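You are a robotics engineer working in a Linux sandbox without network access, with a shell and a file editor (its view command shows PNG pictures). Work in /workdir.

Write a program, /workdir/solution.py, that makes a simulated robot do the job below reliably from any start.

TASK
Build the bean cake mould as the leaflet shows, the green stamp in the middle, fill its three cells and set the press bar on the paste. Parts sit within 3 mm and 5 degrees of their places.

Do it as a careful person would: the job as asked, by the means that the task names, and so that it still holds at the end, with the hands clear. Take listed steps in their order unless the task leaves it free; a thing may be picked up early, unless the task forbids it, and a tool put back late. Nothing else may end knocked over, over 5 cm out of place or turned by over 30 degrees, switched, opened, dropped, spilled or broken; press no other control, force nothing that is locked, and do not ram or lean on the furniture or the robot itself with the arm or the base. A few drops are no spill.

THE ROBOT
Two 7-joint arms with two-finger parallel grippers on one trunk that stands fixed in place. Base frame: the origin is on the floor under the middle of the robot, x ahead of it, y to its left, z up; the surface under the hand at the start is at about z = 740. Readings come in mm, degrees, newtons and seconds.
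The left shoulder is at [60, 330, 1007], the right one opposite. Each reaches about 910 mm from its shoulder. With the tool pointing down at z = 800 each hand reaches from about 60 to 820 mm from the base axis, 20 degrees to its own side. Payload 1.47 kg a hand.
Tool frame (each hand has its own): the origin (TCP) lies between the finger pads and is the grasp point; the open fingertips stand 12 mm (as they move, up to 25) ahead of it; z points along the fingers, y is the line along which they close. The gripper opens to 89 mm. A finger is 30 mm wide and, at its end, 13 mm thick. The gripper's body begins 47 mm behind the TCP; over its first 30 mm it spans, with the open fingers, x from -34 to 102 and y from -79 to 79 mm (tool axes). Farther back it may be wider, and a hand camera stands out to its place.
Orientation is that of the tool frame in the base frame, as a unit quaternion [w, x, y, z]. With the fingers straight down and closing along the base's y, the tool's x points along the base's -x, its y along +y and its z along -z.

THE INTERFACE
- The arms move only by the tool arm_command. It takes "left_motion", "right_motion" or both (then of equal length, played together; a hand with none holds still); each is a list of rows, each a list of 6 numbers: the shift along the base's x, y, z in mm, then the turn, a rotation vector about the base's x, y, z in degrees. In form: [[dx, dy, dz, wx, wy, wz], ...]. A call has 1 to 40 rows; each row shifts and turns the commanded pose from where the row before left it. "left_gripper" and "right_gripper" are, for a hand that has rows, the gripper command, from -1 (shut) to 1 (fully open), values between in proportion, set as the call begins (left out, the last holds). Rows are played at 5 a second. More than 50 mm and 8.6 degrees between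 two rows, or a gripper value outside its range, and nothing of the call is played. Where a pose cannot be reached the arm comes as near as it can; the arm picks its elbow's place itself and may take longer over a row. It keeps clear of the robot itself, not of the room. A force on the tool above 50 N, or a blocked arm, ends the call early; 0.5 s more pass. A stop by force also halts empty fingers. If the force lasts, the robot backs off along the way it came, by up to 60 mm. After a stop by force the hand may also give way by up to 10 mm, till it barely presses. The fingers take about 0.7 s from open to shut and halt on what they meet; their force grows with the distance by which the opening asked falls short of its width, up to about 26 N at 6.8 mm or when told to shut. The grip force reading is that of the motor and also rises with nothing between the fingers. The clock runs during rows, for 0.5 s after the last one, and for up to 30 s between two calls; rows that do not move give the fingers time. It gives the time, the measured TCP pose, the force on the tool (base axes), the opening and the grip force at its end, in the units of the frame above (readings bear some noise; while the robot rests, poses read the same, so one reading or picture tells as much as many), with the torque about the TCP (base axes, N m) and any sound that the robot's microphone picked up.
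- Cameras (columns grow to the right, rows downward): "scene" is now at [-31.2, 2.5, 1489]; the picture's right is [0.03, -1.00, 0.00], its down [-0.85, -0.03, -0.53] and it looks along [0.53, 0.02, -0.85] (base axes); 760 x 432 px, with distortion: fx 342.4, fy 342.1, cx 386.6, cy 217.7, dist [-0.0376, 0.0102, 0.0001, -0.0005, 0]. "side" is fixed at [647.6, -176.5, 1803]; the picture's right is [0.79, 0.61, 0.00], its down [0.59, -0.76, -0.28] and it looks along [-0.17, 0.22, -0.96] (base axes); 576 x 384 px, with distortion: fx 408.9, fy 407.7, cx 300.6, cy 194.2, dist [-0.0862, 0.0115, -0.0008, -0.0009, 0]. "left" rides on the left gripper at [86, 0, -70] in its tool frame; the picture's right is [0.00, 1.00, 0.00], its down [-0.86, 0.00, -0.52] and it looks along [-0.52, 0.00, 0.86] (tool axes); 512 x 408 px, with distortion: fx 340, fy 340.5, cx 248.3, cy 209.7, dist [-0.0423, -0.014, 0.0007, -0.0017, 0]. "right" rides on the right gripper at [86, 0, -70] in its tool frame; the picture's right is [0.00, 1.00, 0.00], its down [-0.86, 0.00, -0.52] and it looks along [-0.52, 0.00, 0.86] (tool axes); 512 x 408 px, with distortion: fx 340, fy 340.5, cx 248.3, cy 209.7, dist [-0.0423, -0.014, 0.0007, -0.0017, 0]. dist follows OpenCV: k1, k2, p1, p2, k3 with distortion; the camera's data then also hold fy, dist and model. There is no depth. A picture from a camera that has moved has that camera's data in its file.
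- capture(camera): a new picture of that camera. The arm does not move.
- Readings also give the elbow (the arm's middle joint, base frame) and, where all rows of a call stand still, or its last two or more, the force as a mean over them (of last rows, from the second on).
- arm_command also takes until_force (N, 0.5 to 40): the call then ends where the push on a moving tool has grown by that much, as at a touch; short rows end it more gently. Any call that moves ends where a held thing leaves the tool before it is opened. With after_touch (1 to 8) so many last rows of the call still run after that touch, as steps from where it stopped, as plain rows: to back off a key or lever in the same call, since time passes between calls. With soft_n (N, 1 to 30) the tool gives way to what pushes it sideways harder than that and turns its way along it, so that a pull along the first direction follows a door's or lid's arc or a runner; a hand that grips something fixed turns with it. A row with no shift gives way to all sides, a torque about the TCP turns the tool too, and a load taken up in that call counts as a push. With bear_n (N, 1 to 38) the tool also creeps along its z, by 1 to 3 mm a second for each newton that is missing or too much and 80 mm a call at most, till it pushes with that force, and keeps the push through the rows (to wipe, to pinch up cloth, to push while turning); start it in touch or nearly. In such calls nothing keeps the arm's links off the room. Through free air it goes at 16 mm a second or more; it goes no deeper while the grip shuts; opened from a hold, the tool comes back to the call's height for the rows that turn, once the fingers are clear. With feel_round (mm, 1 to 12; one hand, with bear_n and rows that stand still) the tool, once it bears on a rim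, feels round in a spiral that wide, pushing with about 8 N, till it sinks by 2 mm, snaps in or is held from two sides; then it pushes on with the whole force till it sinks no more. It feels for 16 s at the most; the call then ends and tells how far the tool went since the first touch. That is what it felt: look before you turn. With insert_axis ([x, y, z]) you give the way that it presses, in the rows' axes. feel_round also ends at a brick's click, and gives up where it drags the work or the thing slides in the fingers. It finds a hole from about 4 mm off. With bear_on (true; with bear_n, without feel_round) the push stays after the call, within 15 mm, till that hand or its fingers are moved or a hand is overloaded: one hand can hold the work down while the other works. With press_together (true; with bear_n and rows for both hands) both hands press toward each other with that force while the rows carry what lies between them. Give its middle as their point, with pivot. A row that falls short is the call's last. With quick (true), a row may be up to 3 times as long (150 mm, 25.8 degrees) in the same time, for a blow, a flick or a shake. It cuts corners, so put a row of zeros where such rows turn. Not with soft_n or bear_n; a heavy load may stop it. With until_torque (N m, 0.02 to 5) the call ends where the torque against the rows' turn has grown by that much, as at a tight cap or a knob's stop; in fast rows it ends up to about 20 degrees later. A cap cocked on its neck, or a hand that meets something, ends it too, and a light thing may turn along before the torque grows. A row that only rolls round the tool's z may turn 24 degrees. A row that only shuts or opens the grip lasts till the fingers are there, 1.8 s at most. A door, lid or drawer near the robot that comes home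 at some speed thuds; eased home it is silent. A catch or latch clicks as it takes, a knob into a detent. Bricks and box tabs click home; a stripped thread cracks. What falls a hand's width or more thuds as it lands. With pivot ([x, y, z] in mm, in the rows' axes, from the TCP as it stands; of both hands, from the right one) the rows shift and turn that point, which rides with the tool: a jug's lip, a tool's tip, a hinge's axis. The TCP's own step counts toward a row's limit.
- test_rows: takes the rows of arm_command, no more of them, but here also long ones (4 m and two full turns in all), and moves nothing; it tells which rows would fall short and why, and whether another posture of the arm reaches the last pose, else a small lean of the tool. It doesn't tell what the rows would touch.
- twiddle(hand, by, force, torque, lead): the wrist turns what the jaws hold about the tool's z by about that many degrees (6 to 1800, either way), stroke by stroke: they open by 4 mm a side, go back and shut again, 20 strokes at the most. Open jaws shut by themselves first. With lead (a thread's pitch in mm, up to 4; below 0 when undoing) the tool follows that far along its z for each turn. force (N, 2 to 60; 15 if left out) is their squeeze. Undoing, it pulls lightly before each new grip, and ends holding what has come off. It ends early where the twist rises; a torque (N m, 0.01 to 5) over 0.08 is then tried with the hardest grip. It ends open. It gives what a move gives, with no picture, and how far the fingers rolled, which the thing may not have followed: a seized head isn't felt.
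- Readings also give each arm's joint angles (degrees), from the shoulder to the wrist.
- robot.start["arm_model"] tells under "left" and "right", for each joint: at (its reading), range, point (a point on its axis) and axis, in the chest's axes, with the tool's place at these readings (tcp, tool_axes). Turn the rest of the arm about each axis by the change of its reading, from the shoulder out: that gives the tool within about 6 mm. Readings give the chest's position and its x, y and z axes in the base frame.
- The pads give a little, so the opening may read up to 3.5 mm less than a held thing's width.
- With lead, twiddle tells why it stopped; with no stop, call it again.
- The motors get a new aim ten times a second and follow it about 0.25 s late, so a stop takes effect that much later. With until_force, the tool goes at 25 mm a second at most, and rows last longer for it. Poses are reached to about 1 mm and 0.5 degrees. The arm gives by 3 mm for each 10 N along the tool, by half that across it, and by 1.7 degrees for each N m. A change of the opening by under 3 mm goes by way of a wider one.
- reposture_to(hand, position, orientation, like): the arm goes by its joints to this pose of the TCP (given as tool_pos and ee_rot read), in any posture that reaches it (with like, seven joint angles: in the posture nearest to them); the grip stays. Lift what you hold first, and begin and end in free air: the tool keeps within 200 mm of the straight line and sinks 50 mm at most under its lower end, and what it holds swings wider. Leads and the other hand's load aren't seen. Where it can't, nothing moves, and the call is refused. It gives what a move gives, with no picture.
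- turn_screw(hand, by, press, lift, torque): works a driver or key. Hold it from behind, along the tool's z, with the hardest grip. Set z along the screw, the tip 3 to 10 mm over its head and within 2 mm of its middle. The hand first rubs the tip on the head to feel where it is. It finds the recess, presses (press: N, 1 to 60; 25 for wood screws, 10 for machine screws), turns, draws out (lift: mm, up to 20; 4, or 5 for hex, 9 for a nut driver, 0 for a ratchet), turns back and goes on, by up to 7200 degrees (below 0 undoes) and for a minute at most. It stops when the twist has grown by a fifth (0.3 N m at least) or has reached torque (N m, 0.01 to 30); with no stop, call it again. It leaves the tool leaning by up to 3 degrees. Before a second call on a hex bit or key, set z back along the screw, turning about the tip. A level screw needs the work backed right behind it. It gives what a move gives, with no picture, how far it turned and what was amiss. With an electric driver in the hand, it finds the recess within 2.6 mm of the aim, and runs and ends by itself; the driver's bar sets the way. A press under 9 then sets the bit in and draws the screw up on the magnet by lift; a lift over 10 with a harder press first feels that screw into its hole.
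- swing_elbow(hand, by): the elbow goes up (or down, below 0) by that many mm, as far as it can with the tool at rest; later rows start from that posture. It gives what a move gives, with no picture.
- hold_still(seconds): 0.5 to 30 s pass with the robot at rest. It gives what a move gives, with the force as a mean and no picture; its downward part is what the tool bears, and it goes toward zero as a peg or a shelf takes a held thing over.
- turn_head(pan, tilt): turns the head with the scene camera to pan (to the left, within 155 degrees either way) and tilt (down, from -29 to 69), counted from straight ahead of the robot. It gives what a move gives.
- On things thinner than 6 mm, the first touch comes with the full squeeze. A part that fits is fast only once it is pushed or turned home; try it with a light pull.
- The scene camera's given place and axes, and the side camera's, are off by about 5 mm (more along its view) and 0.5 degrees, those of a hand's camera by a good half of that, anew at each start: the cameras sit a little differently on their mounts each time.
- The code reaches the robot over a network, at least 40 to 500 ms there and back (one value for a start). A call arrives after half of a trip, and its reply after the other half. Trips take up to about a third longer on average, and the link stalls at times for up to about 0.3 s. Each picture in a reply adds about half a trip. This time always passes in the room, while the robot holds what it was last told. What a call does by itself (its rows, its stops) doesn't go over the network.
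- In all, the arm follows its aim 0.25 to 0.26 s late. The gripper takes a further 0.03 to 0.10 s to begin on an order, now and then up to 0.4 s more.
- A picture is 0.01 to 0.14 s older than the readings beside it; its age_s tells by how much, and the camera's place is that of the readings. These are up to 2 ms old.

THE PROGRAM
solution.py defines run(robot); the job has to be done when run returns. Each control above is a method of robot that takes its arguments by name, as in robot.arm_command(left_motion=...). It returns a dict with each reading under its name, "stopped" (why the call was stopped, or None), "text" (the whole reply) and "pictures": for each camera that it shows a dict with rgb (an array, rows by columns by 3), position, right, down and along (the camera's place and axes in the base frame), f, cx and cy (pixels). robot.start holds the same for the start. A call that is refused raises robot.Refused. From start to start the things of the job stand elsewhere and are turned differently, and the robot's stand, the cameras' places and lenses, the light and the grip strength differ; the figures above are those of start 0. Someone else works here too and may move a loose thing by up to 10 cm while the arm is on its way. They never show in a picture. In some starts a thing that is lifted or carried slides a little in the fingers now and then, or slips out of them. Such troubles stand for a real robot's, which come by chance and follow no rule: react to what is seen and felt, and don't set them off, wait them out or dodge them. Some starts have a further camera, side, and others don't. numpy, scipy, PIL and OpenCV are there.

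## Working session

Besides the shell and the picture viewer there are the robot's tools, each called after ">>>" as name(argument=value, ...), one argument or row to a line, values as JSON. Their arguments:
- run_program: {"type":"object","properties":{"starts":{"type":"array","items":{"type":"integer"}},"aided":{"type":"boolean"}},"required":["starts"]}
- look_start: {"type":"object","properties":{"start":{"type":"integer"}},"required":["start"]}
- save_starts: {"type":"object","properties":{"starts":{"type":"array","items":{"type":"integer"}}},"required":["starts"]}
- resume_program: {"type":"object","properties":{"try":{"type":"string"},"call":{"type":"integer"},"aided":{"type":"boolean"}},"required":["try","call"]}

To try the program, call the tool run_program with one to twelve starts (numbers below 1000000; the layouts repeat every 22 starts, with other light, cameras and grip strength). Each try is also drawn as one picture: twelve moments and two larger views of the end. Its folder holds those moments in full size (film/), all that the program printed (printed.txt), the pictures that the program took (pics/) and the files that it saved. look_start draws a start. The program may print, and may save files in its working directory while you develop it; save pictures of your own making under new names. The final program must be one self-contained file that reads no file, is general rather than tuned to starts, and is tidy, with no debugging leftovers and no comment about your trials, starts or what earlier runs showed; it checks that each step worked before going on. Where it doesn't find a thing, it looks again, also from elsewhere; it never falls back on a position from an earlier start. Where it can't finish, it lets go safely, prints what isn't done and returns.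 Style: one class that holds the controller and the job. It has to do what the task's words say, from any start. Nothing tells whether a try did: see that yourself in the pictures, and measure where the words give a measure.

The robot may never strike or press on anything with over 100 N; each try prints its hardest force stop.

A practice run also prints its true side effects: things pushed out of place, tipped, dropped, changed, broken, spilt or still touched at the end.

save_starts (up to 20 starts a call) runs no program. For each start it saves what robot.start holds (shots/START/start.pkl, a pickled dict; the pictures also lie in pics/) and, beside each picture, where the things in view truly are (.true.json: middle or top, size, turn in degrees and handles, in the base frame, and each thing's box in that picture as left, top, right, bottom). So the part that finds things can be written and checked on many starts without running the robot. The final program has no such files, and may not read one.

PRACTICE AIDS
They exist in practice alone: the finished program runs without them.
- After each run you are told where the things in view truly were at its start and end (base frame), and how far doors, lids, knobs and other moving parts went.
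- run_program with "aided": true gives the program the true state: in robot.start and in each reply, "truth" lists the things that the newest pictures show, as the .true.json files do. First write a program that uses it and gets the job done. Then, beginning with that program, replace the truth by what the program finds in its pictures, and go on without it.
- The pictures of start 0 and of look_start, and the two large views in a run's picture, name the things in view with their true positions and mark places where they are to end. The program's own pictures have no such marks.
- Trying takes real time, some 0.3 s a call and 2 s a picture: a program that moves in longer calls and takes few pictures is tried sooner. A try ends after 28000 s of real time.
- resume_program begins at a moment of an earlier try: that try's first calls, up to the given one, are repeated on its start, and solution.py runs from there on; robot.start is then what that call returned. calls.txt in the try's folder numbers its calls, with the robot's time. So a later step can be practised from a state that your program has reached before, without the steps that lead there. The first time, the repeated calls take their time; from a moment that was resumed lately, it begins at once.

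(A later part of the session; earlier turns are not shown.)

```bash
cd /workdir && cat src/b_vision.py
```

```text
# ---------------------------------------------------------------- pictures

RESTING = (5, 5, 0.05, 0.02, 0.02, 5)

def white_of(rgb):
    """The colour of the white table in a picture, or None where too little of it shows."""
    pixels = rgb[::4, ::4].reshape(-1, 3).astype(np.float32)
    top = pixels.max(1)
    pale = (top - pixels.min(1) < 0.2 * top) & (top > 0.65 * np.percentile(top, 97))
    return np.median(pixels[pale], axis=0) if pale.mean() > 0.04 else None


def colour_maps(rgb, white, scale):
    """For each colour of a part, how well each pixel fits it, from 0 to 1 (scale: pixels a mm)."""
    balanced = cv2.GaussianBlur(rgb, (0, 0), 0.7) / white.astype(np.float32)
    hue, saturation, value = cv2.split(cv2.cvtColor(balanced, cv2.COLOR_RGB2HSV))
    hue = np.where(hue > 300, hue - 360, hue)

    def within(channel, low, high, soft):
        return np.clip(np.minimum(channel - low, high - channel) / soft + 0.5, 0, 1)

    def morph(field, kind, size):
        return cv2.morphologyEx(field, kind, np.ones((int(size * scale) | 1,) * 2))

    tinted = within(saturation, 0.2, 2, 0.1) * within(value, 0.1, 9, 0.05)
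    maps = {
        "tinted": tinted,
        "wood": within(saturation, 0.14, 2, 0.1) * within(value, 0.1, 9, 0.05) * within(hue, 3, 33, 4),
        "pale wood": tinted * within(hue, 31, 44, 4) * within(saturation, 0, 0.68, 0.1),
        "yellow": within(saturation, 0.33, 2, 0.1) * within(hue, 43, 66, 4),
        "green": within(saturation, 0.12, 2, 0.08) * within(hue, 80, 175, 10),
        "red": tinted * within(hue, -25, 6, 4),
    }
    # The stamps bear gilt patterns. The black one turns grey in glare, so its pattern stands for it.
    gilt = tinted * within(hue, 0, 100, 4)
    for name in ("green", "red"):
        maps[name] = np.maximum(maps[name], gilt * morph(morph(maps[name], cv2.MORPH_OPEN, 2), cv2.MORPH_CLOSE, 46))
    taken = np.maximum(morph(gilt, cv2.MORPH_OPEN, 13), np.maximum(maps["green"], maps["red"]))
    dots = tinted * within(hue, 28, 55, 4) * (1 - morph(taken, cv2.MORPH_DILATE, 5))
    pattern = morph(dots, cv2.MORPH_CLOSE, 15)
    plate = morph(pattern, cv2.MORPH_DILATE, 28) * within(value, -1, 0.78, 0.1) * (1 - tinted)
    maps["black"] = np.maximum(morph(pattern, cv2.MORPH_DILATE, 5), plate)
    return maps


def project(view, points):
    """Pixels of points given in the camera's frame, and whether each lies in the picture."""
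    depth = np.maximum(points[..., 2], 1e-3)
    x, y = np.clip(points[..., 0] / depth, -2, 2), np.clip(points[..., 1] / depth, -2, 2)
    k1, k2, p1, p2 = view.distortion
    r = x * x + y * y
    gain = 1 + r * (k1 + k2 * r)
    u = view.focal[0] * (x * gain + 2 * p1 * x * y + p2 * (r + 2 * x * x)) + view.centre[0]
    v = view.focal[1] * (y * gain + 2 * p2 * x * y + p1 * (r + 2 * y * y)) + view.centre[1]
    rows, columns = view.rgb.shape[:2]
    inside = (depth > 10) & (r < 2.5) & (u > 3) & (v > 3) & (u < columns - 4) & (v < rows - 4)
    return np.stack([u, v], -1), inside


def covered(view, solids):
    """The pixels that solids (pose, boxes, margin) cover."""
    mask = np.zeros(view.rgb.shape[:2], np.uint8)
    for where, boxes, margin in solids:
        for one in boxes:
            points = mapped(inv(view.pose) @ where, corners([one + [[-margin], [margin]]]))
            pixels = points[:, :2] / np.maximum(points[:, 2:], 5) * view.focal + view.centre
            if points[:, 2].max() > 5:
                cv2.fillConvexPoly(mask, cv2.convexHull(pixels.round().astype(np.int32)), 1)
    return mask > 0


def colour_at(view, field, points):
    """A map's values at points in the camera's frame; NaN outside the picture."""
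    pixels, inside = project(view, points)
    pixels = np.where(inside[..., None], pixels + 0.5, 0).astype(np.int32)
    return np.where(inside, field[pixels[..., 1], pixels[..., 0]], np.nan)


def facing(edges, eye):
    """Which edges face the eye, which of them are contours, and the way out of the shape there."""
    sight = unit(eye - edges[:, 0])
    first, second = (sight * edges[:, 2]).sum(-1), (sight * edges[:, 3]).sum(-1)
    contour = first * second < 0
    outward = np.where(contour[..., None], np.abs(second)[..., None] * edges[:, 2]
                       + np.abs(first)[..., None] * edges[:, 3], edges[:, 2] + edges[:, 3])
    return np.maximum(first, second) > 0, contour, unit(outward)


def outline_scores(views, fields, shape, poses):
    """For each pose, how well the part's colour fills its contour and ends there (at most 1)."""
    edges = shape.outline.astype(np.float32)
    total, seen, expected = np.zeros((3, len(poses)))
    for view, field in zip(views, fields):
        local = (inv(view.pose) @ poses).astype(np.float32)
        back, origin = local[:, :3, :3].transpose(0, 2, 1), local[:, None, :3, 3]
        _, contour, outward = facing(edges, -origin @ local[:, :3, :3])
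        step = np.maximum(3.0, 1.5 * origin[..., 2:] / view.focal[0]).astype(np.float32) * outward
        inner = colour_at(view, field, (edges[:, 0] - step) @ back + origin)
        outer = colour_at(view, field, (edges[:, 0] + step) @ back + origin)
        known = contour & ~np.isnan(inner)
        total += np.where(known, inner * (1 - 0.7 * np.nan_to_num(outer, nan=0.3)), 0).sum(1)
        seen += known.sum(1)
        expected = np.maximum(expected, contour.sum(1))
    return total / np.maximum(seen, 0.5 * expected)


def visible_edges(view, shape, where, solids):
    """Points, tangents, ways out and weights of the edge samples that show in a view (in the part's frame)."""
    eye = (inv(where) @ view.pose)[:3, 3]
    shown, contour, outward = facing(shape.edges, eye)
    sharp = (shape.edges[:, 2] * shape.edges[:, 3]).sum(1) < 0.8
    keep = contour | (shown & sharp & (shape.edges[:, 4, 0] < 4))
    keep &= project(view, mapped(inv(view.pose) @ where, shape.edges[:, 0]))[1]
    edges, contour, outward = shape.edges[keep], contour[keep], outward[keep]
    keep = ~hidden(shape.boxes, edges[:, 0], eye, -0.1)
    for other, boxes, margin in solids:
        to_other = inv(other) @ where
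        keep &= ~hidden(boxes, mapped(to_other, edges[:, 0]), mapped(to_other, eye), margin)
    points = edges[:, 0] + edges[:, 4] * (outward - edges[:, 2] - edges[:, 3])
    weights = np.where(contour, 1.0, 0.5 / np.maximum(1, edges[:, 4, 0]))
    return points[keep], edges[keep, 1], outward[keep], weights[keep]


def find_edges(view, field, pixels, normals, contour, reach):
    """Offset along each normal to the likeliest edge within reach pixels, and its strength.

    On a contour, an edge where the part's colour ends counts for more.
    """
    offsets = np.arange(-reach - 1.75, reach + 1.76, 0.25)

    def along(image, aside):
        start = pixels + aside * normals[:, ::-1] * (-1, 1)
        grid = (start[:, None] + offsets[:, None] * normals[:, None]).astype(np.float32)
        return cv2.remap(image, grid, None, cv2.INTER_CUBIC, borderMode=cv2.BORDER_REPLICATE)

    profile, colour = sum(along(view.rgb, aside) for aside in (-1, 0, 1))[:, 3:-3] / 3, along(field, 0)
    slope = norm(profile[:, 4:] - profile[:, :-4], axis=2)
    before, middle, after, offsets = slope[:, :-2], slope[:, 1:-1], slope[:, 2:], offsets[6:-6]
    merit = ((middle > before) & (middle >= after)) * np.sqrt(middle) * np.exp(-(offsets / reach) ** 2)
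    merit *= 1 + 2 * contour[:, None] * np.clip(colour[:, :-12] - colour[:, 12:], 0, 1)
    best = np.arange(len(merit)), merit.argmax(1)
    bend = np.minimum(before[best] - 2 * middle[best] + after[best], -1e-6)
    fraction = np.clip(0.5 * (before[best] - after[best]) / bend, -1, 1)
    return offsets[best[1]] + 0.25 * fraction, middle[best] * (merit[best] > 0)


def edge_equations(view, shape, where, frame, solids, reach):
    """Per edge sample: how it moves (px) per twist about the frame; offset, weight, strength, direction."""
    points, tangents, outward, weights = visible_edges(view, shape, where, view.hand + solids)
    if not len(points):
        return np.zeros((0, 10))
    lengthwise = np.abs(tangents[:, 0]) > 0.9
    to_frame, to_camera = inv(frame) @ where, inv(view.pose) @ frame
    points, tangents, outward = mapped(to_frame, points), tangents @ to_frame[:3, :3].T, outward @ to_frame[:3, :3].T
    in_camera = mapped(to_camera, points)
    pixels = project(view, in_camera)[0]
    rates = np.stack([project(view, in_camera + 0.01 * axis)[0] - pixels for axis in to_camera[:3, :3].T], -1) * 100
    normals = unit((rates @ tangents[..., None])[..., 0])[:, ::-1] * (-1, 1)
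    normals *= np.where(normals[:, None] @ rates @ outward[..., None] < 0, -1, 1)[:, 0]
    gradient = (normals[:, None] @ rates)[:, 0]
    reach = np.clip(reach * view.focal[0] / np.median(in_camera[:, 2]), 2, 16)
    offsets, strength = find_edges(view, view.maps[shape.colour], pixels, normals, weights == 1, reach)
    return np.c_[gradient, np.radians(np.cross(points, gradient)), offsets, weights, strength, lengthwise]


def fit_edges(views, shape, guess, frame, spread, solids=(), reaches=(4, 2.5, 1.5, 0.8, 0.5)):
    """Refine a pose on the edges, held to the guess by its spread (six values about the frame).

    Gives the pose and its support: the share of its contour that has an edge in the pictures.
    """
    stiffness = np.diag(1.0 / np.square(spread))
    where = guess
    for reach in reaches:
        rows = np.concatenate([edge_equations(view, shape, where, frame, list(solids), reach) for view in views])
        if len(rows) < 15:
            return guess, 0.0
        rates, offsets, weights, strength, lengthwise = rows[:, :6], *rows[:, 6:].T
        drift = twist_of(inv(frame) @ where @ inv(guess) @ frame)
        step = np.zeros(6)
        for tolerance in np.maximum(0.35, np.percentile(np.abs(offsets), 75) * np.array([2, 1, 0.7, 0.5, 0.35])):
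            trust = 4 * weights * np.clip((strength - 3) / 20, 0, 1) / (1 + ((offsets - rates @ step) / tolerance) ** 2)
            step = np.linalg.solve(rates.T * trust @ rates + stiffness, rates.T * trust @ offsets - stiffness @ drift)
        where = frame @ pose(step[:3], step[3:]) @ inv(frame) @ where
    agrees = (np.abs(offsets - rates @ step) < 1.0) & (strength > 5)
    weights = weights ** 2
    for group in (lengthwise == 0, lengthwise == 1):
        weights[group] /= weights[group].sum() + 8
    return where, np.average(agrees, weights=weights)


def colour_fields(views, colour, solids=()):
    """Each view's map of a colour, NaN where the hand or one of the solids covers it."""
    return [np.where(covered(view, view.hand + list(solids)), np.nan, view.maps[colour]) for view in views]


def grid_poses(start, frame, *steps):
    """The start pose moved about the frame by each combination of the steps (x, y, z and turns)."""
    twists = np.stack(np.meshgrid(*steps), -1).reshape(-1, 6).astype(float)
    moves = np.tile(np.eye(4), (len(twists), 1, 1))
    moves[:, :3, :3] = Rotation.from_rotvec(twists[:, 3:], degrees=True).as_matrix()
    moves[:, :3, 3] = twists[:, :3]
    return frame @ moves @ inv(frame) @ start


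def steps(span, step):
    return np.arange(-span, span + step / 2, step)


def in_colour(views, fields, points):
    """Whether a point shows the colour in some view, and another colour in none."""
    values = np.array([colour_at(view, field, mapped(inv(view.pose), points)) for view, field in zip(views, fields)])
    return (values > 0.4).any(0), ~(values < 0.15).any(0)


def table_poses(views, fields, shape, rest, zone, step):
    """Poses of a part resting in a zone (a box) that the colour in the views leaves possible."""
    size = np.ptp(shape.hull, axis=0)
    x, y = np.meshgrid(*(np.arange(low, high, step) for low, high in zone.T[:2]))
    middle = mapped(rest, shape.middle)
    places = np.c_[x.ravel(), y.ravel(), np.full(x.size, zone[0, 2] + middle[2])]
    places = places[np.logical_and(*in_colour(views, fields, places))]
    period = 90 if size[0] == size[1] and rest[2, 2] ** 2 > 0.5 else 180
    poses = []
    for yaw in np.arange(0, period, min(7.5, 90 * step / size[0])):
        turned = spin(z=yaw) @ shift(*-middle) @ rest
        keep = places
        for reach in (0.4, -0.4, 0.2, -0.2):
            keep = keep[in_colour(views, fields, keep + reach * size[0] * turned[:3, 0])[1]]
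        across = 1.5 * norm(size[1:]) * spin(z=yaw)[:3, 1]
        ends = [in_colour(views, fields, keep + side * across) for side in (-1, 1)]
        keep = keep[~np.all(ends, axis=(0, 1))]
        some = np.tile(turned, (len(keep), 1, 1))
        some[:, :3, 3] += keep
        poses.append(some)
    return np.concatenate(poses)


def best_poses(views, fields, shape, poses, count, apart, least):
    """The best scoring poses, no two with both their ends nearer to each other than apart."""
    scores = np.concatenate([np.zeros(0)] + [outline_scores(views, fields, shape, poses[i:i + 2000])
                                             for i in range(0, len(poses), 2000)])
    middles = poses[:, :3, :3] @ shape.middle + poses[:, :3, 3]
    axes = poses[:, :3, 0] * (shape.hull[1, 0] - shape.hull[1, 1])
    found = []
    while len(found) < count and scores.max(initial=0) > least:
        best = scores.argmax()
        found.append(poses[best])
        swing = np.minimum(norm(axes - axes[best], axis=1), norm(axes + axes[best], axis=1))
        scores[norm(middles - middles[best], axis=1) + swing < apart] = 0
    return found


def best_fit(views, shape, guesses, spread, solids, reaches=(4, 2.5, 1.5, 0.8, 0.5)):
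    """The edge fit with the most support from several guesses, and that support."""
    fits = [fit_edges(views, shape, guess, guess @ shift(*shape.middle), spread, solids, reaches) for guess in guesses]
    return max(fits, key=lambda fit: fit[1], default=(None, 0.0))


def fit_near(views, shape, guess, solids, span, turn, spread=RESTING):
    """Search and fit a part within span mm and turn degrees of a guess, in the plane that it rests on."""
    if shape.colour == "yellow":
        spread = np.maximum(spread, (0, 0, 2, 0, 0, 0))  # paste may lie on the tray
    fields = colour_fields(views, shape.colour, solids)
    frame = shift(*mapped(guess, shape.middle))
    across, round_z = steps(span, max(1.0, span / 7)), steps(turn, turn / 4)
    poses = grid_poses(guess, frame, across, across, 0, 0, 0, round_z)
    guesses = best_poses(views, fields, shape, poses, 3, 4, 0.3)
    if shape.hull[1, 0] > 50:
        guesses += [first @ shift(along) for first in guesses[:1] for along in (-12, -6, 6, 12)]
    return best_fit(views, shape, guesses, spread, solids)


def find_parts(views, kind, zone, solids, count, rest=np.eye(4)):
    """Poses of up to count parts of a kind that rest in a zone, the clearest first."""
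    shape = SHAPES[kind]
    fields = colour_fields(views, shape.colour, solids)
    poses = table_poses(views, fields, shape, rest, zone, 5.0)
    found = []
    for guess in best_poses(views, fields, shape, poses, 2 * count + 3, 22, 0.4):
        where, support = fit_near(views, shape, guess, solids, 4, 6)
        if support > 0.6:
            score = support * outline_scores(views, fields, shape, where[None])[0]
            found += [(score, where)] * int(score > 0.4)
    kept = []
    for score, where in sorted(found, key=lambda one: -one[0]):
        if all(box_distance(shape.boxes, mapped(inv(other) @ where, shape.points)) > 0 for _, other in kept):
            kept.append((score, where))
    return [where for _, where in kept[:count]]


def find_leaflet(views, board):
    """The leaflet's pose behind the board, known by its two rows of four brown drawings, or None."""
    def on_page(offsets):
        drawings = np.c_[[147, 49, -49, -147] * 2, [196] * 4 + [60, 60, 78, 72]]
        across, up = (drawings[:, None] + offsets).reshape(-1, 2).T
        return mapped(spin(y=LEAFLET_SLOPE), np.c_[0 * up, across, up])

    drawn = on_page([(0, -8), (-28, -8), (28, 0), (-12, -12), (12, -5), (0, 8)])
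    blank = on_page([(0, 45), (0, -38), (-49, 25), (49, -25), (-49, -35), (49, 40)])
    points, signs = np.r_[drawn, blank], np.repeat([1, -1], len(drawn))
    fields = colour_fields(views, "wood")
    best = shift(board[0, 3] + 260, board[1, 3], TABLE_Z)
    for reach, step in ((1.0, 12), (0.08, 3)):
        poses = grid_poses(best, best, steps(180 * reach, step), steps(300 * reach, step), 0, 0, 0, steps(2.5 * step, step / 2))
        scores = 0
        for view, field in zip(views, fields):
            local = inv(view.pose) @ poses
            values = colour_at(view, field, points @ local[:, :3, :3].transpose(0, 2, 1) + local[:, None, :3, 3])
            scores = scores + np.nansum((2 * values - 1) * signs, axis=1) / len(points)
        best = poses[scores.argmax()]
    return best if scores.max() > 0.5 else None


# ---------------------------------------------------------------- the arm

WRIST_LENGTH, WRIST_REACH = 246.0, 725.0


def arm_forward(arm, angles):
    """The tool's pose in the chest's frame, and how it moves (mm, degrees) per degree of each joint."""
    axes, points = np.array(arm["axis"]), np.array(arm["point"])
    turns = Rotation.from_rotvec(axes * (angles - arm["at"])[:, None], degrees=True).as_matrix()
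    rotation, offset = np.eye(3), np.zeros(3)
    for i, turn in enumerate(turns):
        offset = offset + rotation @ (points[i] - turn @ points[i])
        rotation = rotation @ turn
        axes[i], points[i] = rotation @ axes[i], rotation @ points[i] + offset
    tool = shift(*rotation @ arm["tcp"] + offset)
    tool[:3, :3] = rotation @ np.array(arm["tool_axes"]).T
    return tool, np.c_[np.radians(np.cross(axes, tool[:3, 3] - points)), axes].T


def arm_posture(arm, target):
    """Joint angles that reach a pose in the chest's frame with the elbow high and bent, or None."""
    limits = np.array(arm["range"]) + (8, -8)
    limits[3] = (40, 177)
    radial = target[:3, 3] - arm["point"][0]
    if norm(radial - WRIST_LENGTH * target[:3, 2]) > WRIST_REACH:
        return None
    guess = np.array([np.degrees(np.arctan2(radial[1], radial[0])) * arm["axis"][0][2], 10, 0, 100, 0, 65, 0])
    tool, rates = arm_forward(arm, guess)
    roll = (turn_of(target @ inv(tool)) @ rates[3:, 6] + 180) % 360 - 180
    for last in [roll] + [roll - 360 * np.sign(roll)] * int(abs(roll) > 140):
        angles = np.r_[guess[:6], last]
        for _ in range(24):
            tool, rates = arm_forward(arm, angles)
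            error = np.r_[target[:3, 3] - tool[:3, 3], turn_of(target @ inv(tool))]
            beyond = np.clip(angles, *limits.T) - angles
            rows = np.r_[rates, np.diag(3.0 * (beyond != 0)), 0.02 * np.eye(7)[2:3], 0.05 * np.eye(7)]
            step = np.linalg.lstsq(rows, np.r_[error, 3 * beyond, -0.02 * angles[2], np.zeros(7)], rcond=None)[0]
            angles = angles + step * min(1, 20 / np.abs(step).max())
            if np.abs(step).max() < 0.2:
                break
        if np.abs(error).max() < 0.7 and np.abs(beyond).max() < 2 and abs(angles[2]) < 75:
            return angles
    return None
```

```bash
cd /workdir && cat src/path.py && cat src/z_dev.py
```

```text
def straight_path(start, end, step, roll=0.0):
    """Poses from start (left out) to end; roll is the share of the turn made about the tool's z."""
    turn = turn_of(inv(start) @ end @ spin(z=-roll))
    travel = end[:3, 3] - start[:3, 3]
    count = int(np.ceil(max(1, norm(travel) / step, (norm(turn) + abs(roll)) / 8)))
    return [shift(*share * travel) @ start @ spin(*share * turn) @ spin(z=share * roll)
            for share in np.arange(1, count + 1) / count]


def path_through(poses, step=35.0):
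    return [one for start, end in zip(poses, poses[1:]) if not np.allclose(start, end)
            for one in straight_path(start, end, step)]


def rows_between(poses):
    return [np.r_[(after - before)[:3, 3], turn_of(after @ inv(before))].tolist()
            for before, after in zip(poses, poses[1:])]


def nearest_on_path(poses, tool):
    """Where on a path a stopped tool's commanded pose lies; the tool's own pose if it is far off."""
    fine = [poses[0]] + path_through(poses, 0.25)
    offsets = [norm((p - tool)[:3, 3]) + 50 * norm((p - tool)[:3, :3]) for p in fine]
    return fine[np.argmin(offsets)] if min(offsets) < 5 else tool


# ---------------------------------------------------------------- grips and seats

def make_grips(yaws, width, top, depth, offsets, leans, cants, extra_cost=0.0):
    """Ways to hold a part by its sides, the fingers' lowest corner at a depth under its top.

    A lean is about the closing line. A cant is across it, so the part tilts as the pads close.
    """
    grips = []
    for yaw, offset, lean, cant in product(yaws, offsets, leans, cants):
        inside = (depth - 15 * np.sin(np.radians(abs(lean)))) / np.cos(np.radians(lean))
        middle = shift(offset, 0, top - depth / 2) @ spin(z=yaw)
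        fingers = shift(z=depth / 2) @ spin(y=180 - lean) @ shift(z=inside - tip_reach(width))
        tilt = np.sin(np.radians(abs(cant)))
        rise = max(0.0, width / 2 * tilt - (top - depth / 2) * (1 - np.cos(np.radians(cant))))
        grips.append(SimpleNamespace(
            width=width, hold=middle @ fingers, take=shift(z=rise) @ middle @ spin(x=cant) @ fingers,
            opening=round(min(FULL_OPENING, width + 9 + 1.5 * depth * tilt)), cant=cant,
            release=round(width + (4 if width < 20 else 7)),
            cost=extra_cost + abs(offset) / 4 + max(-0.6 * lean, lean) + 2.5 * abs(cant)))
    return grips


def either_way(*values):
    return [0, *values, *(-value for value in values)]


QUARTERS, HALVES = (0, 90, 180, 270), (0, 180)
STAMP_GRIPS = make_grips(QUARTERS, 47, 13, 6.5, [0], either_way(6, 12), [0])
GRIPS = {
    "green stamp": STAMP_GRIPS, "red stamp": STAMP_GRIPS, "black stamp": STAMP_GRIPS,
    "rail": make_grips(HALVES, 12, 35, 17, either_way(20, 45), either_way(10, 20), either_way(12, 24)),
    "slat": make_grips(HALVES, 10, 30, 16, either_way(7), either_way(10, 18, 24, 30, 36), either_way(12, 22, 32)),
    "paste": make_grips(QUARTERS, 42, 34, 12, [0], either_way(8, 16, 23, 30), either_way(8)),
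    "press bar": (make_grips(HALVES, 22, 50, 20, [0], either_way(10, 20), either_way(6, 12))
                  + make_grips((90, 270), 80, 50, 20, [0], either_way(10, 20), [0], extra_cost=20)),
}


def make_seat(kind, x, y, z, sink, turns, yaw=0.0):
    """A place on the board, how far the part sinks into it, and the turns under which it fits alike."""
    return SimpleNamespace(kind=kind, pose=shift(x, y, z) @ spin(z=yaw), sink=sink, turns=turns)


# In the leaflet's order. The board's x points to the robot's left.
SEATS = ([make_seat(f"{colour} stamp", x, 0, 19, 5, QUARTERS) for colour, x in (("green", 0), ("red", 60), ("black", -60))]
         + [make_seat("rail", 0, y, 19, 5, HALVES) for y in (-31, 31)]
         + [make_seat("slat", x, 0, 24, 30, HALVES, yaw=90) for x in (90, -90, 30, -30)]
         + [make_seat("paste", x, 0, 34.5, 20, QUARTERS) for x in (0, 60, -60)]
         + [make_seat("press bar", 0, 0, 68.5, 32, HALVES)])


# ---- development hooks (not part of the final program)
import pickle, time, traceback, copy
np.set_printoptions(precision=1, suppress=True, linewidth=220)
LOG = open('log.txt', 'w')
def log(*a):
    print(*a, file=LOG, flush=True)
def r(x, n=1):
    return ' '.join(f'{v:.{n}f}' for v in np.ravel(x))
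CALLS = [0]
TRUTH = {}
class Spy:
    def __init__(self, robot):
        self._r = robot; self.start = robot.start; self.Refused = robot.Refused
    def __getattr__(self, name):
        f = getattr(self._r, name)
        def g(**k):
            CALLS[0] += 1
            try:
                out = f(**k)
            except self.Refused as e:
                log(f'  #{CALLS[0]} {name} REFUSED', str(e)[:150]); raise
            if name == 'test_rows':
                if 'short' in out['text']: log(f'  #{CALLS[0]} test_rows', out['text'][:200])
            elif name != 'capture':
                t = out['text']
                if out.get('stopped') and 'as much as was asked' not in t or 'out of reach' in t or 'sound' in t.lower() or 'heard' in t:
                    log(f'  #{CALLS[0]} {name}:', ' | '.join(l for l in t.split('\n') if not l.startswith(('left_', 'right_', 'chest', 'head', 'time')))[:330])
            if out.get('truth') is not None: TRUTH['last'] = out['truth']
            return out
        return g
_fit = fit_edges
FITS = []
def fit_edges(views, shape, guess, *a, **k):
    out = _fit(views, shape, guess, *a, **k)
    FITS.append((shape, out[1]))
    return out
class Dev(MouldBuilder):
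    nview = 0
    def look(self, camera):
        v = super().look(camera)
        c = copy.copy(v); c.maps = None; c.rgb = cv2.imencode('.png', v.rgb.astype(np.uint8))[1]; c.white = self.white[camera]
        c.camera = camera; c.call = CALLS[0]; c.board = self.board; c.built = dict(self.built); c.loose = [(p.kind, p.pose) for p in self.loose]
        c.leaflet = self.leaflet; c.truth = TRUTH.get('last'); c.caller = traceback.extract_stack()[-2].name
        j = getattr(self, 'job', None)
        c.job = j and dict(kind=j.part.kind, held=j.held.copy(), seat=j.seat, pose=j.part.pose, sink=j.sink, hold=j.grip.hold, take=j.grip.take)
        c.aim = self.aim.get(camera); c.opening = self.opening(camera) if camera in SIDE else 0
        with open('views.pkl', 'ab') as f: pickle.dump(c, f)
        self.nview += 1; self.lastview = v
        return v
    def tag(self): return f'#{CALLS[0]} v{self.nview - 1}'
    def survey(self):
        super().survey()
        log('survey', self.tag(), 'board', r(twist_of(self.board)), 'missing', [k for k in GRIPS if self.missing(k)], 'leaflet', self.leaflet is not None and r(twist_of(self.leaflet), 0))
    def search(self, *a):
        log(' SEARCH', self.tag(), *a); super().search(*a)
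        log(' searched', self.tag(), [(p.kind, r(twist_of(p.pose), 0)) for p in self.loose if p.kind == a[0]])
    def take(self, job):
        self.job = job; g = job.grip
        t = job.part.pose @ g.take
        log(f'TAKE {job.part.kind} {job.hand} {self.tag()} t={self.state["time_s"]:.0f} at', r(twist_of(job.part.pose)[[0, 1, 2, 5]], 0), 'cost', r(job.cost), 'tilt', r(180 - tilt_of(g.hold), 0), 'cant', g.cant, 'cam', r(yaw_of(t), 0), '->', r(yaw_of(self.board @ job.seat @ g.hold), 0))
        ok = super().take(job)
        log('  took', ok, self.tag(), 'open', self.opening(job.hand), 'held', r(twist_of(job.held @ g.hold)))
        return ok
    def refind(self, part, views, span):
        before = part.pose; FITS.clear()
        ok = super().refind(part, views, span)
        log('  refind', ok, r(twist_of(inv(before) @ part.pose)[[0, 1, 2, 5]]), 'sup', r(max([f[1] for f in FITS], default=0), 2))
        return ok
    def carry(self, job, *a):
        ok = super().carry(job, *a)
        if not ok: log('  CARRY FAILED', self.tag(), 'open', self.opening(job.hand))
        return ok
    def measure(self, job):
        FITS.clear(); b = self.board
        out = super().measure(job)
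        sh = SHAPES[job.part.kind]
        log('  meas', self.tag(), 'off', r(twist_of(inv(self.board @ job.seat) @ self.lastview.tool @ job.held)), '| held', r(twist_of(job.held @ job.grip.hold)),
            f'sup {max(f[1] for f in FITS if f[0] is sh):.2f}x{sum(f[0] is sh for f in FITS)}', '| board', r(twist_of(inv(b) @ self.board)[[0, 1, 2, 5]]), f'{FITS[-1][1]:.2f}',
            '| land', r(twist_of(inv(self.aim[job.hand]) @ self.lastview.tool)[[0, 1, 2, 5]]), 'F', r(self.state[job.hand + '_wrist_force'], 0))
        return out
    def check_seat(self, job, index):
        FITS.clear()
        ok = super().check_seat(job, index)
        log('  SEATED' if ok else '  NOT SEATED', self.tag(), ok and r(twist_of(inv(job.seat) @ self.built[index])[[0, 1, 5]]), 'sup', r([f[1] for f in FITS], 2))
        return ok
def run(robot):
    Dev(Spy(robot)).run()
```

```bash
cd /workdir && cat src/c_robot.py
```

```text
# ---------------------------------------------------------------- the controller and the job

CAMERA = shift(86.2, 0, -69.2) @ spin(y=-31.1) @ spin(z=90)
TRAVEL_Z = TABLE_Z + 210
HOVER = 60.0
ROOM = 4.0


class Unfinished(Exception):
    """The job cannot go on."""


class MouldBuilder:
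    def __init__(self, robot):
        self.robot = robot
        self.state = robot.start
        self.chest = shift(*robot.start["chest position"])
        self.aim = {hand: self.tool(hand) for hand in SIDE}
        self.mount = {camera: np.eye(4) for camera in ("left", "right", "scene")}
        self.white = {}
        self.parked = set()
        self.board = None
        self.leaflet = None
        self.loose = []
        self.numbers = count()
        self.built = {}
        self.mould = SHAPES["board"]

    # ------------------------------------------------------------ moving

    def tool(self, hand):
        matrix = shift(*self.state[f"{hand}_tool_pos"])
        matrix[:3, :3] = Rotation.from_quat(np.roll(self.state[f"{hand}_ee_rot"], -1)).as_matrix()
        return matrix

    def opening(self, hand):
        return self.state[f"{hand}_opening"]

    def posture(self, hand, target):
        return arm_posture(self.robot.start["arm_model"][hand], inv(self.chest) @ target)

    def play(self, hand, path, opening=None, **guards):
        """Run the tool through the poses, a row each; False if the robot stopped on the way."""
        if opening is not None:
            guards[f"{hand}_gripper"] = float(np.clip(2 * opening / FULL_OPENING - 1, -1, 1))
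        for first in range(0, len(path), 40):
            poses = [self.aim[hand]] + path[first:first + 40]
            self.state = self.robot.arm_command(**{f"{hand}_motion": rows_between(poses)}, **guards)
            self.aim[hand] = poses[-1]
            if self.state["stopped"] or "out of reach" in self.state["text"]:
                self.aim[hand] = nearest_on_path(poses, self.tool(hand))
                return False
        return True

    def move(self, hand, target, step=35.0, **options):
        return self.play(hand, straight_path(self.aim[hand], target, step), **options)

    def nudge(self, hand, x=0.0, y=0.0, z=0.0, **options):
        return self.move(hand, shift(x, y, z) @ self.aim[hand], **options)

    def set_opening(self, hand, opening):
        rows = 3 + int(abs(self.opening(hand) - opening) / 25)
        return self.play(hand, [self.aim[hand]] * rows, opening)

    def reposture(self, hand, target):
        """Go through free air to a pose, in the posture with the elbow high."""
        angles = self.posture(hand, target)
        orientation = np.roll(Rotation.from_matrix(target[:3, :3]).as_quat(), 1)
        like = {} if angles is None else {"like": angles.tolist()}
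        try:
            self.state = self.robot.reposture_to(hand=hand, position=target[:3, 3].tolist(),
                                                 orientation=orientation.tolist(), **like)
        except self.robot.Refused:
            return False
        arrived = norm(self.tool(hand)[:3, 3] - target[:3, 3]) < 3 and not self.state["stopped"]
        self.aim[hand] = target if arrived else self.tool(hand)
        return arrived

    def way_up(self, hand, start, height):
        """Poses from the start up to a height, then back until the leaflet is out of the hand's sweep."""
        rise = max(0.0, height - start[2, 3])
        back = 0.0 if self.board is None else max(0.0, start[0, 3] - self.board[0, 3] - 80)
        for early in (0, 25, 50):
            top = shift(-early, 0, rise) @ start
            if self.posture(hand, top) is not None:
                break
        return [start, shift(z=min(rise, HOVER)) @ start, top, shift(-max(back, early), 0, rise) @ start]

    def travel(self, hand, target, opening=None):
        """Take the empty hand over everything on the table to a pose, the other hand out of its way."""
        if hand in self.parked:
            self.park("left" if hand == "right" else "right")
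        self.parked.discard(hand)
        way_out, way_in = self.way_up(hand, self.aim[hand], TRAVEL_Z), self.way_up(hand, target, TRAVEL_Z)[::-1]
        if not (self.play(hand, path_through(way_out)) and self.reposture(hand, way_in[0])):
            return False
        return self.play(hand, path_through(way_in) or [target], opening)

    def park(self, hand):
        if hand not in self.parked:
            self.travel(hand, tool_pose((300, 520 * SIDE[hand], TABLE_Z + 300), 90 * SIDE[hand]))
            self.parked.add(hand)

    # ------------------------------------------------------------ looking

    def look(self, camera):
        picture = self.robot.capture(camera=camera)["pictures"][camera]
        given = shift(*picture["position"])
        given[:3, :3] = Rotation.from_matrix(np.array([picture[k] for k in ("right", "down", "along")]).T).as_matrix()
        view = SimpleNamespace(rgb=picture["rgb"].astype(np.float32), given=given, pose=given @ self.mount[camera],
                               focal=np.array([picture["f"], picture.get("fy", picture["f"])]),
                               centre=np.array([picture["cx"], picture["cy"]]),
                               distortion=[float(k) for k in picture.get("dist", (0, 0, 0, 0))[:4]],
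                               tool=given @ inv(CAMERA), hand=[])
        if camera in SIDE:
            view.hand = [(view.tool, finger_boxes(self.opening(camera)), 1.0)]
        white = white_of(view.rgb)
        self.white[camera] = white if white is not None else self.white.get(camera, np.full(3, 180.0))
        distance = (given[2, 3] - TABLE_Z - 15) / max(0.5, -given[2, 2])
        view.maps = colour_maps(view.rgb, self.white[camera], view.focal[0] / max(distance, 100))
        return view

    def look_from(self, hand, point, distance, heading, lean=0.0):
        """A picture of a point, in a list, from the first of some like poses that the arm reaches."""
        for (nearer, more_lean), turn in product(((1.0, 0), (0.92, 10), (0.85, 20), (0.8, 30)), (0, 25)):
            turned = tool_pose(point, heading + turn * SIDE[hand], lean + more_lean)
            target = turned @ CAMERA @ shift(z=-distance * nearer) @ inv(CAMERA)
            target[:3, 3] -= turned[:3, :3] @ CAMERA[:3, 3]
            clear = self.clearance(hand_shape(FULL_OPENING), target) > 25 and target[2, 3] > TABLE_Z + POST_TOP + 35
            if clear and self.posture(hand, target) is not None and self.travel(hand, target, FULL_OPENING):
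                return [self.look(hand)]
        return []

    def things(self, but=None):
        """Shape and pose of all that is known to stand on the table."""
        things = [(self.mould, self.board), (LEAFLET, self.leaflet)]
        things += [(SHAPES[part.kind], part.pose) for part in self.loose if part is not but]
        return [(shape, where) for shape, where in things if where is not None]

    def solids(self, but=None):
        return [(where, shape.boxes, -20.0 if shape is LEAFLET else 0.5) for shape, where in self.things(but)]

    def clearance(self, shape, where, but=None):
        return min([mapped(where, shape.points)[:, 2].min() - TABLE_Z + 3]
                   + [gap_between(shape, where, *thing) for thing in self.things(but)])

    def find_board(self):
        shape = SHAPES["board"]
        for pan, tilt in ((None, None), (0, 58), (25, 50), (-25, 50)):
            if pan is not None:
                self.state = self.robot.turn_head(pan=pan, tilt=tilt)
            view = self.look("scene")
            fields = colour_fields([view], "wood")
            poses = table_poses([view], fields, shape, np.eye(4), box((200, 850), 450, (TABLE_Z, TABLE_Z)), 10)
            for self.board in best_poses([view], fields, shape, poses, 1, 50, 0.6):
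                return view
        raise Unfinished("the board was not found")

    def calibrate(self, hand):
        """Find from several sides of the board how the hand's camera sits, and where the board is."""
        side, seen = SIDE[hand], []
        self.mount[hand] = np.eye(4)
        for distance, heading, lean in ((280, -5, 0), (290, 90, -15), (290, -100, 10), (270, 20, 10), (300, 180, -20)):
            if len(seen) < 4:
                for view in self.look_from(hand, self.board[:3, 3] + (0, 0, BOARD_TOP), distance, side * heading, lean):
                    where, support = self.fit_board([view], (10, 10, 10, 2, 2, 3), (21, 105))
                    if support > 0.8:
                        moved = norm((where - self.board)[:3, 3]) > 15
                        seen = seen * (not moved) + [(view.given, inv(view.pose) @ where)]
                        self.board = shift(*where[:2, 3], TABLE_Z) @ spin(z=yaw_of(where))
        if len(seen) < 2:
            raise Unfinished(f"the {hand} camera did not find the board")

        def unpack(values):
            return pose(values[:3], values[3:6]), self.board @ pose(values[6:9], values[9:])

        def misfit(values):
            mount, board = unpack(values)
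            errors = [twist_of(inv(board) @ given @ mount @ local) / np.repeat([0.4, 0.15], 3) for given, local in seen]
            return np.r_[np.ravel(errors), values[:6] / (2, 2, 4, 0.4, 0.4, 0.4), values[8:11] / (0.5, 0.1, 0.1)]

        self.mount[hand], self.board = unpack(least_squares(misfit, np.zeros(12), loss="soft_l1").x)

    def fit_board(self, views, spread, spans):
        """The board's pose and support, searched ever wider round its last place."""
        where, support = None, 0.0
        for span in spans:
            guess = self.board
            if span > 30:
                poses = grid_poses(guess, guess, steps(span, 7), steps(span, 7), 0, 0, 0, steps(30, 3))
                guess, = best_poses(views, colour_fields(views, "wood"), self.mould, poses, 1, 50, -1)
            where, support = fit_near(views, self.mould, guess, [], min(span, 21), 4, spread)
            if support > 0.8:
                break
        return where, support

    def missing(self, kind):
        open_seats = [seat for index, seat in enumerate(SEATS) if seat.kind == kind and index not in self.built]
        return len(open_seats) - sum(part.kind == kind for part in self.loose)

    def collect(self, views, zone):
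        """Note the parts not yet known that the views show in a zone of the table."""
        for kind in ("press bar", "rail", "slat", "paste", "red stamp", "green stamp", "black stamp"):
            if views and self.missing(kind) > 0:
                for where in find_parts(views, kind, zone, self.solids(), self.missing(kind)):
                    self.loose.append(SimpleNamespace(number=next(self.numbers), kind=kind, pose=where, failed=[]))

    def zone(self, x, y):
        return box(x, y, 0) + (*self.board[:2, 3], TABLE_Z)

    def survey(self):
        for hand in SIDE:
            self.park(hand)
        behind, beside = [self.find_board()], {}
        for hand, side in SIDE.items():
            self.calibrate(hand)
            middle = self.board[:3, 3] + (0, 0, 15)
            behind += self.look_from(hand, middle + (170, 0, 0), 380, -10 * side)
            self.leaflet = find_leaflet(behind, self.board)
            beside[hand] = (self.look_from(hand, middle + (20, 310 * side, 0), 420, 15 * side, -12)
                            + self.look_from(hand, middle + (190, 290 * side, 0), 400, 35 * side))
        self.collect(behind[1:], self.zone((80, 260), 200))
        for hand, side in SIDE.items():
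            self.collect(beside[hand] + behind[1:], self.zone((-200, 380), (-20 * side, 560 * side)))

    def search(self, kind, near=None):
        """Look for a missing part where it was last seen, then all over the table."""
        middle = self.board[:3, 3]
        places = [middle + (x, y, 0) for x, y in product((0, 200), (300, -300, 0, 480, -480))]
        for place in ([] if near is None else [near]) + places:
            hand = "left" if place[1] > 0 else "right"
            for heading in (15, 100):
                views = self.look_from(hand, (*place[:2], TABLE_Z + 15), 330, heading * SIDE[hand])
                self.collect(views, box(170, 170, 0) + (*place[:2], TABLE_Z))
                if self.missing(kind) < 1:
                    return

    # ------------------------------------------------------------ planning

    def plan(self, part, seat, best):
        """The handiest way to take a part and seat it that the arm reaches with room for the hand."""
        @lru_cache(maxsize=None)
        def room(number, turn):
            grip = GRIPS[part.kind][number]
            if turn is None:
                poses = [part.pose @ grip.take @ shift(z=-back) for back in (0, 15, 35, HOVER)]
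            else:
                poses = [self.board @ seat.pose @ spin(z=turn) @ shift(z=up) @ grip.hold for up in (0, 15, 35, HOVER)]
            shape, least = hand_shape(grip.opening if turn is None else grip.release), ROOM
            for tool in poses:
                least = min(least, self.clearance(shape, tool, part) if least > 0 else least)
            return least

        @lru_cache(maxsize=None)
        def angles(hand, number, turn):
            grip = GRIPS[part.kind][number]
            tool = part.pose @ grip.take if turn is None else self.board @ seat.pose @ spin(z=turn) @ grip.hold
            return self.posture(hand, tool) if self.posture(hand, shift(z=HOVER) @ tool) is not None else None

        for number, grip in sorted(enumerate(GRIPS[part.kind]), key=lambda one: one[1].cost):
            for hand, turn in product(SIDE, seat.turns):
                cost = grip.cost + max(0.0, -SIDE[hand] * part.pose[1, 3]) / 5 + 15 * part.failed.count((hand, number))
                if (best and cost >= best.cost) or angles(hand, number, None) is None or angles(hand, number, turn) is None:
                    continue
                ends = np.array([angles(hand, number, None), angles(hand, number, turn)])
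                cost += np.ptp(ends[:, 6]) / 20 + np.abs(ends[:, 2]).sum() / 5 + np.maximum(0, 55 - ends[:, 3]).sum() / 3
                if (best and cost >= best.cost) or min(room(number, None), room(number, turn)) < 0.5:
                    continue
                cost += 5 * (2 * ROOM - room(number, None) - room(number, turn))
                if not best or cost < best.cost:
                    best = SimpleNamespace(part=part, hand=hand, grip=grip, number=number, cost=cost,
                                           seat=seat.pose @ spin(z=turn), sink=seat.sink, held=inv(grip.hold))
        return best

    # ------------------------------------------------------------ taking a part

    def refind(self, part, views, span):
        """Measure a loose part anew; False if it is no longer near its place."""
        where, support = fit_near(views, SHAPES[part.kind], part.pose, self.solids(part), span, 6)
        if support > 0.6:
            part.pose = where
        return support > 0.6

    def take(self, job):
        """Grip a loose part, looking again on the way down; False if it is not in the hand."""
        hand, part, grip = job.hand, job.part, job.grip
        if not self.travel(hand, part.pose @ grip.take @ shift(z=-HOVER), grip.opening):
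            return False
        for back, span in ((25, 8), (0, 3), (0, 3)):
            view = self.look(hand)
            if not self.refind(part, [view], span):
                self.loose.remove(part)
                self.move(hand, part.pose @ grip.take @ shift(z=-HOVER))
                return False
            target = part.pose @ grip.take @ shift(z=-back)
            error = np.abs(twist_of(inv(target) @ view.tool))
            if (error < (1.5, 1, 1.2, 1.5, 2, 1)).all():
                break
            if not self.move(hand, target, until_force=5):
                self.move(hand, part.pose @ grip.take @ shift(z=-HOVER))
                return False
        self.set_opening(hand, grip.width - (4.5 if part.kind == "paste" else 9))
        if not self.holds(job):
            self.set_opening(hand, grip.opening)
            return False
        if not grip.cant:
            x, _, z = (inv(self.tool(hand)) @ part.pose)[:3, 3]
            job.held[[0, 2], 3] = x, z
        self.loose.remove(part)
        return True

    def holds(self, job):
        return -3.8 < self.opening(job.hand) - job.grip.width < 3

    def carry(self, job, target):
        """Lift the held part, take it over the posts and stop above the target, given as its pose."""
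        hand, points = job.hand, mapped(job.held, SHAPES[job.part.kind].points)
        start, end = self.aim[hand], target @ inv(job.held)
        angles = self.posture(hand, end)
        wanted = 0.0 if angles is None else self.state[f"{hand}_joint angles"][6] - angles[6]
        roll = wanted + (yaw_of(inv(start) @ end) - wanted + 180) % 360 - 180
        hang = max(one[2, 3] - mapped(one, points)[:, 2].min() for one in [start] + straight_path(start, end, 50, roll))
        height = TABLE_Z + POST_TOP + 14 + hang
        way_out = self.way_up(hand, start, height)
        above = shift(z=height - end[2, 3]) @ end
        if not (self.play(hand, path_through(way_out, 15)) and self.holds(job)):
            return False
        across = straight_path(self.aim[hand], above, 25, roll)
        rows = rows_between([self.aim[hand]] + across[len(across) // 40::len(across) // 40 + 1])
        if "short" not in self.robot.test_rows(**{f"{hand}_motion": rows})["text"]:
            return self.play(hand, across) and self.holds(job)
        return self.nudge(hand, z=55) and self.reposture(hand, shift(z=55) @ above) and self.move(hand, above) and self.holds(job)

    # ------------------------------------------------------------ seating a part

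    def measure(self, job):
        """Find in one picture how the part sits in the hand and where the board is; gives the part's pose."""
        view, shape = self.look(job.hand), SHAPES[job.part.kind]
        spread, guess = (3, 0.5, 3, 0.1, 3, 0.3), view.tool @ job.held
        where, support = fit_edges([view], shape, guess, view.tool, spread, reaches=(2.5, 1.5, 0.8, 0.5, 0.5))
        if support < 0.85:
            slides = grid_poses(guess, view.tool, steps(8, 4), 0, (0, 4, 8), 0, steps(8, 8), 0)
            fits = [fit_edges([view], shape, slid, view.tool, spread, reaches=(2.5, 1.5, 0.8, 0.5)) for slid in slides]
            where, support = max(fits + [(where, support + 0.08)], key=lambda fit: fit[1])
        if support > 0.55:
            job.held = inv(view.tool) @ where
        held = [(view.tool @ job.held, shape.boxes, 1.0)]
        board, support = fit_edges([view], self.mould, self.board, self.board, (1, 1, 0.3, 0.05, 0.05, 0.3), held,
                                   reaches=(3, 1.5, 0.8, 0.5, 0.5))
        if support > 0.6:
            self.board = board
        return view.tool @ job.held

    def seat_target(self, job, height):
        return self.board @ job.seat @ shift(z=height) @ inv(job.held)

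    def height_over_seat(self, job):
        return (inv(self.board @ job.seat) @ self.tool(job.hand) @ job.held)[2, 3]

    def insert(self, job):
        """Lower the held part into its seat under a force guard; False if it does not go in."""
        hand = job.hand
        self.measure(job)
        if self.height_over_seat(job) > job.sink + 25:
            self.move(hand, self.seat_target(job, job.sink + 15), step=15, until_force=8)
            self.measure(job)
        for attempt in range(4):
            self.move(hand, self.seat_target(job, job.sink + 3), until_force=6)
            self.measure(job)
            if not self.holds(job):
                return False
            self.play(hand, path_through([self.aim[hand], self.seat_target(job, job.sink + 1), self.seat_target(job, -3)], 2.0),
                      until_force=6)
            self.measure(job)
            if self.height_over_seat(job) < 1.5:
                return True
        return False

    def release(self, job):
        self.set_opening(job.hand, job.grip.release)
        self.nudge(job.hand, z=HOVER, step=15)

    def check_seat(self, job, index):
        """Measure the part that was let go; it counts as built if it sits in its seat."""
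        shape, seat = SHAPES[job.part.kind], self.board @ job.seat
        view = self.look(job.hand)
        board, support = fit_edges([view], self.mould, self.board, self.board, (1, 1, 0.3, 0.05, 0.05, 0.3),
                                   [(seat, shape.boxes, 1.5)])
        if support > 0.6:
            self.board = board
        where, support = fit_edges([view], shape, self.board @ job.seat, seat, (2, 2, 2, 1, 1, 2), self.solids())
        error = twist_of(inv(self.board @ job.seat) @ where)
        if support < 0.5 or norm(error[:3]) > 3 or norm(error[3:]) > 4:
            return False
        self.built[index] = job.seat @ shift(*error[:2]) @ spin(z=error[5])
        self.mould = joined_shape(SHAPES["board"], [(SHAPES[SEATS[i].kind], where) for i, where in self.built.items()])
        return True

    def fill(self, index):
        seat = SEATS[index]
        for attempt in range(6):
            if not any(part.kind == seat.kind for part in self.loose):
                self.search(seat.kind)
            job = None
            for part in sorted(self.loose, key=lambda one: one.pose[0, 3]):
                job = self.plan(part, seat, job) if part.kind == seat.kind else job
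            if job is None:
                raise Unfinished(f"no {seat.kind} was found that a hand can take")
            if not self.take(job):
                job.part.failed.append((job.hand, job.number))
                if job.part not in self.loose:
                    self.search(seat.kind, job.part.pose[:3, 3])
                continue
            if not (self.carry(job, self.board @ job.seat) and self.insert(job)):
                raise Unfinished("carry or insert")
            self.release(job)
            if self.check_seat(job, index):
                return
            raise Unfinished("seat")
        raise Unfinished(f"the {seat.kind} could not be seated")

    def build(self):
        self.survey()
        for index in range(len(SEATS)):
            self.fill(index)

    def run(self):
        try:
            self.build()
        except Unfinished as reason:
            print(f"Not done: {reason}.")
            return
        for hand in SIDE:
            self.park(hand)


def run(robot):
    MouldBuilder(robot).run()
```

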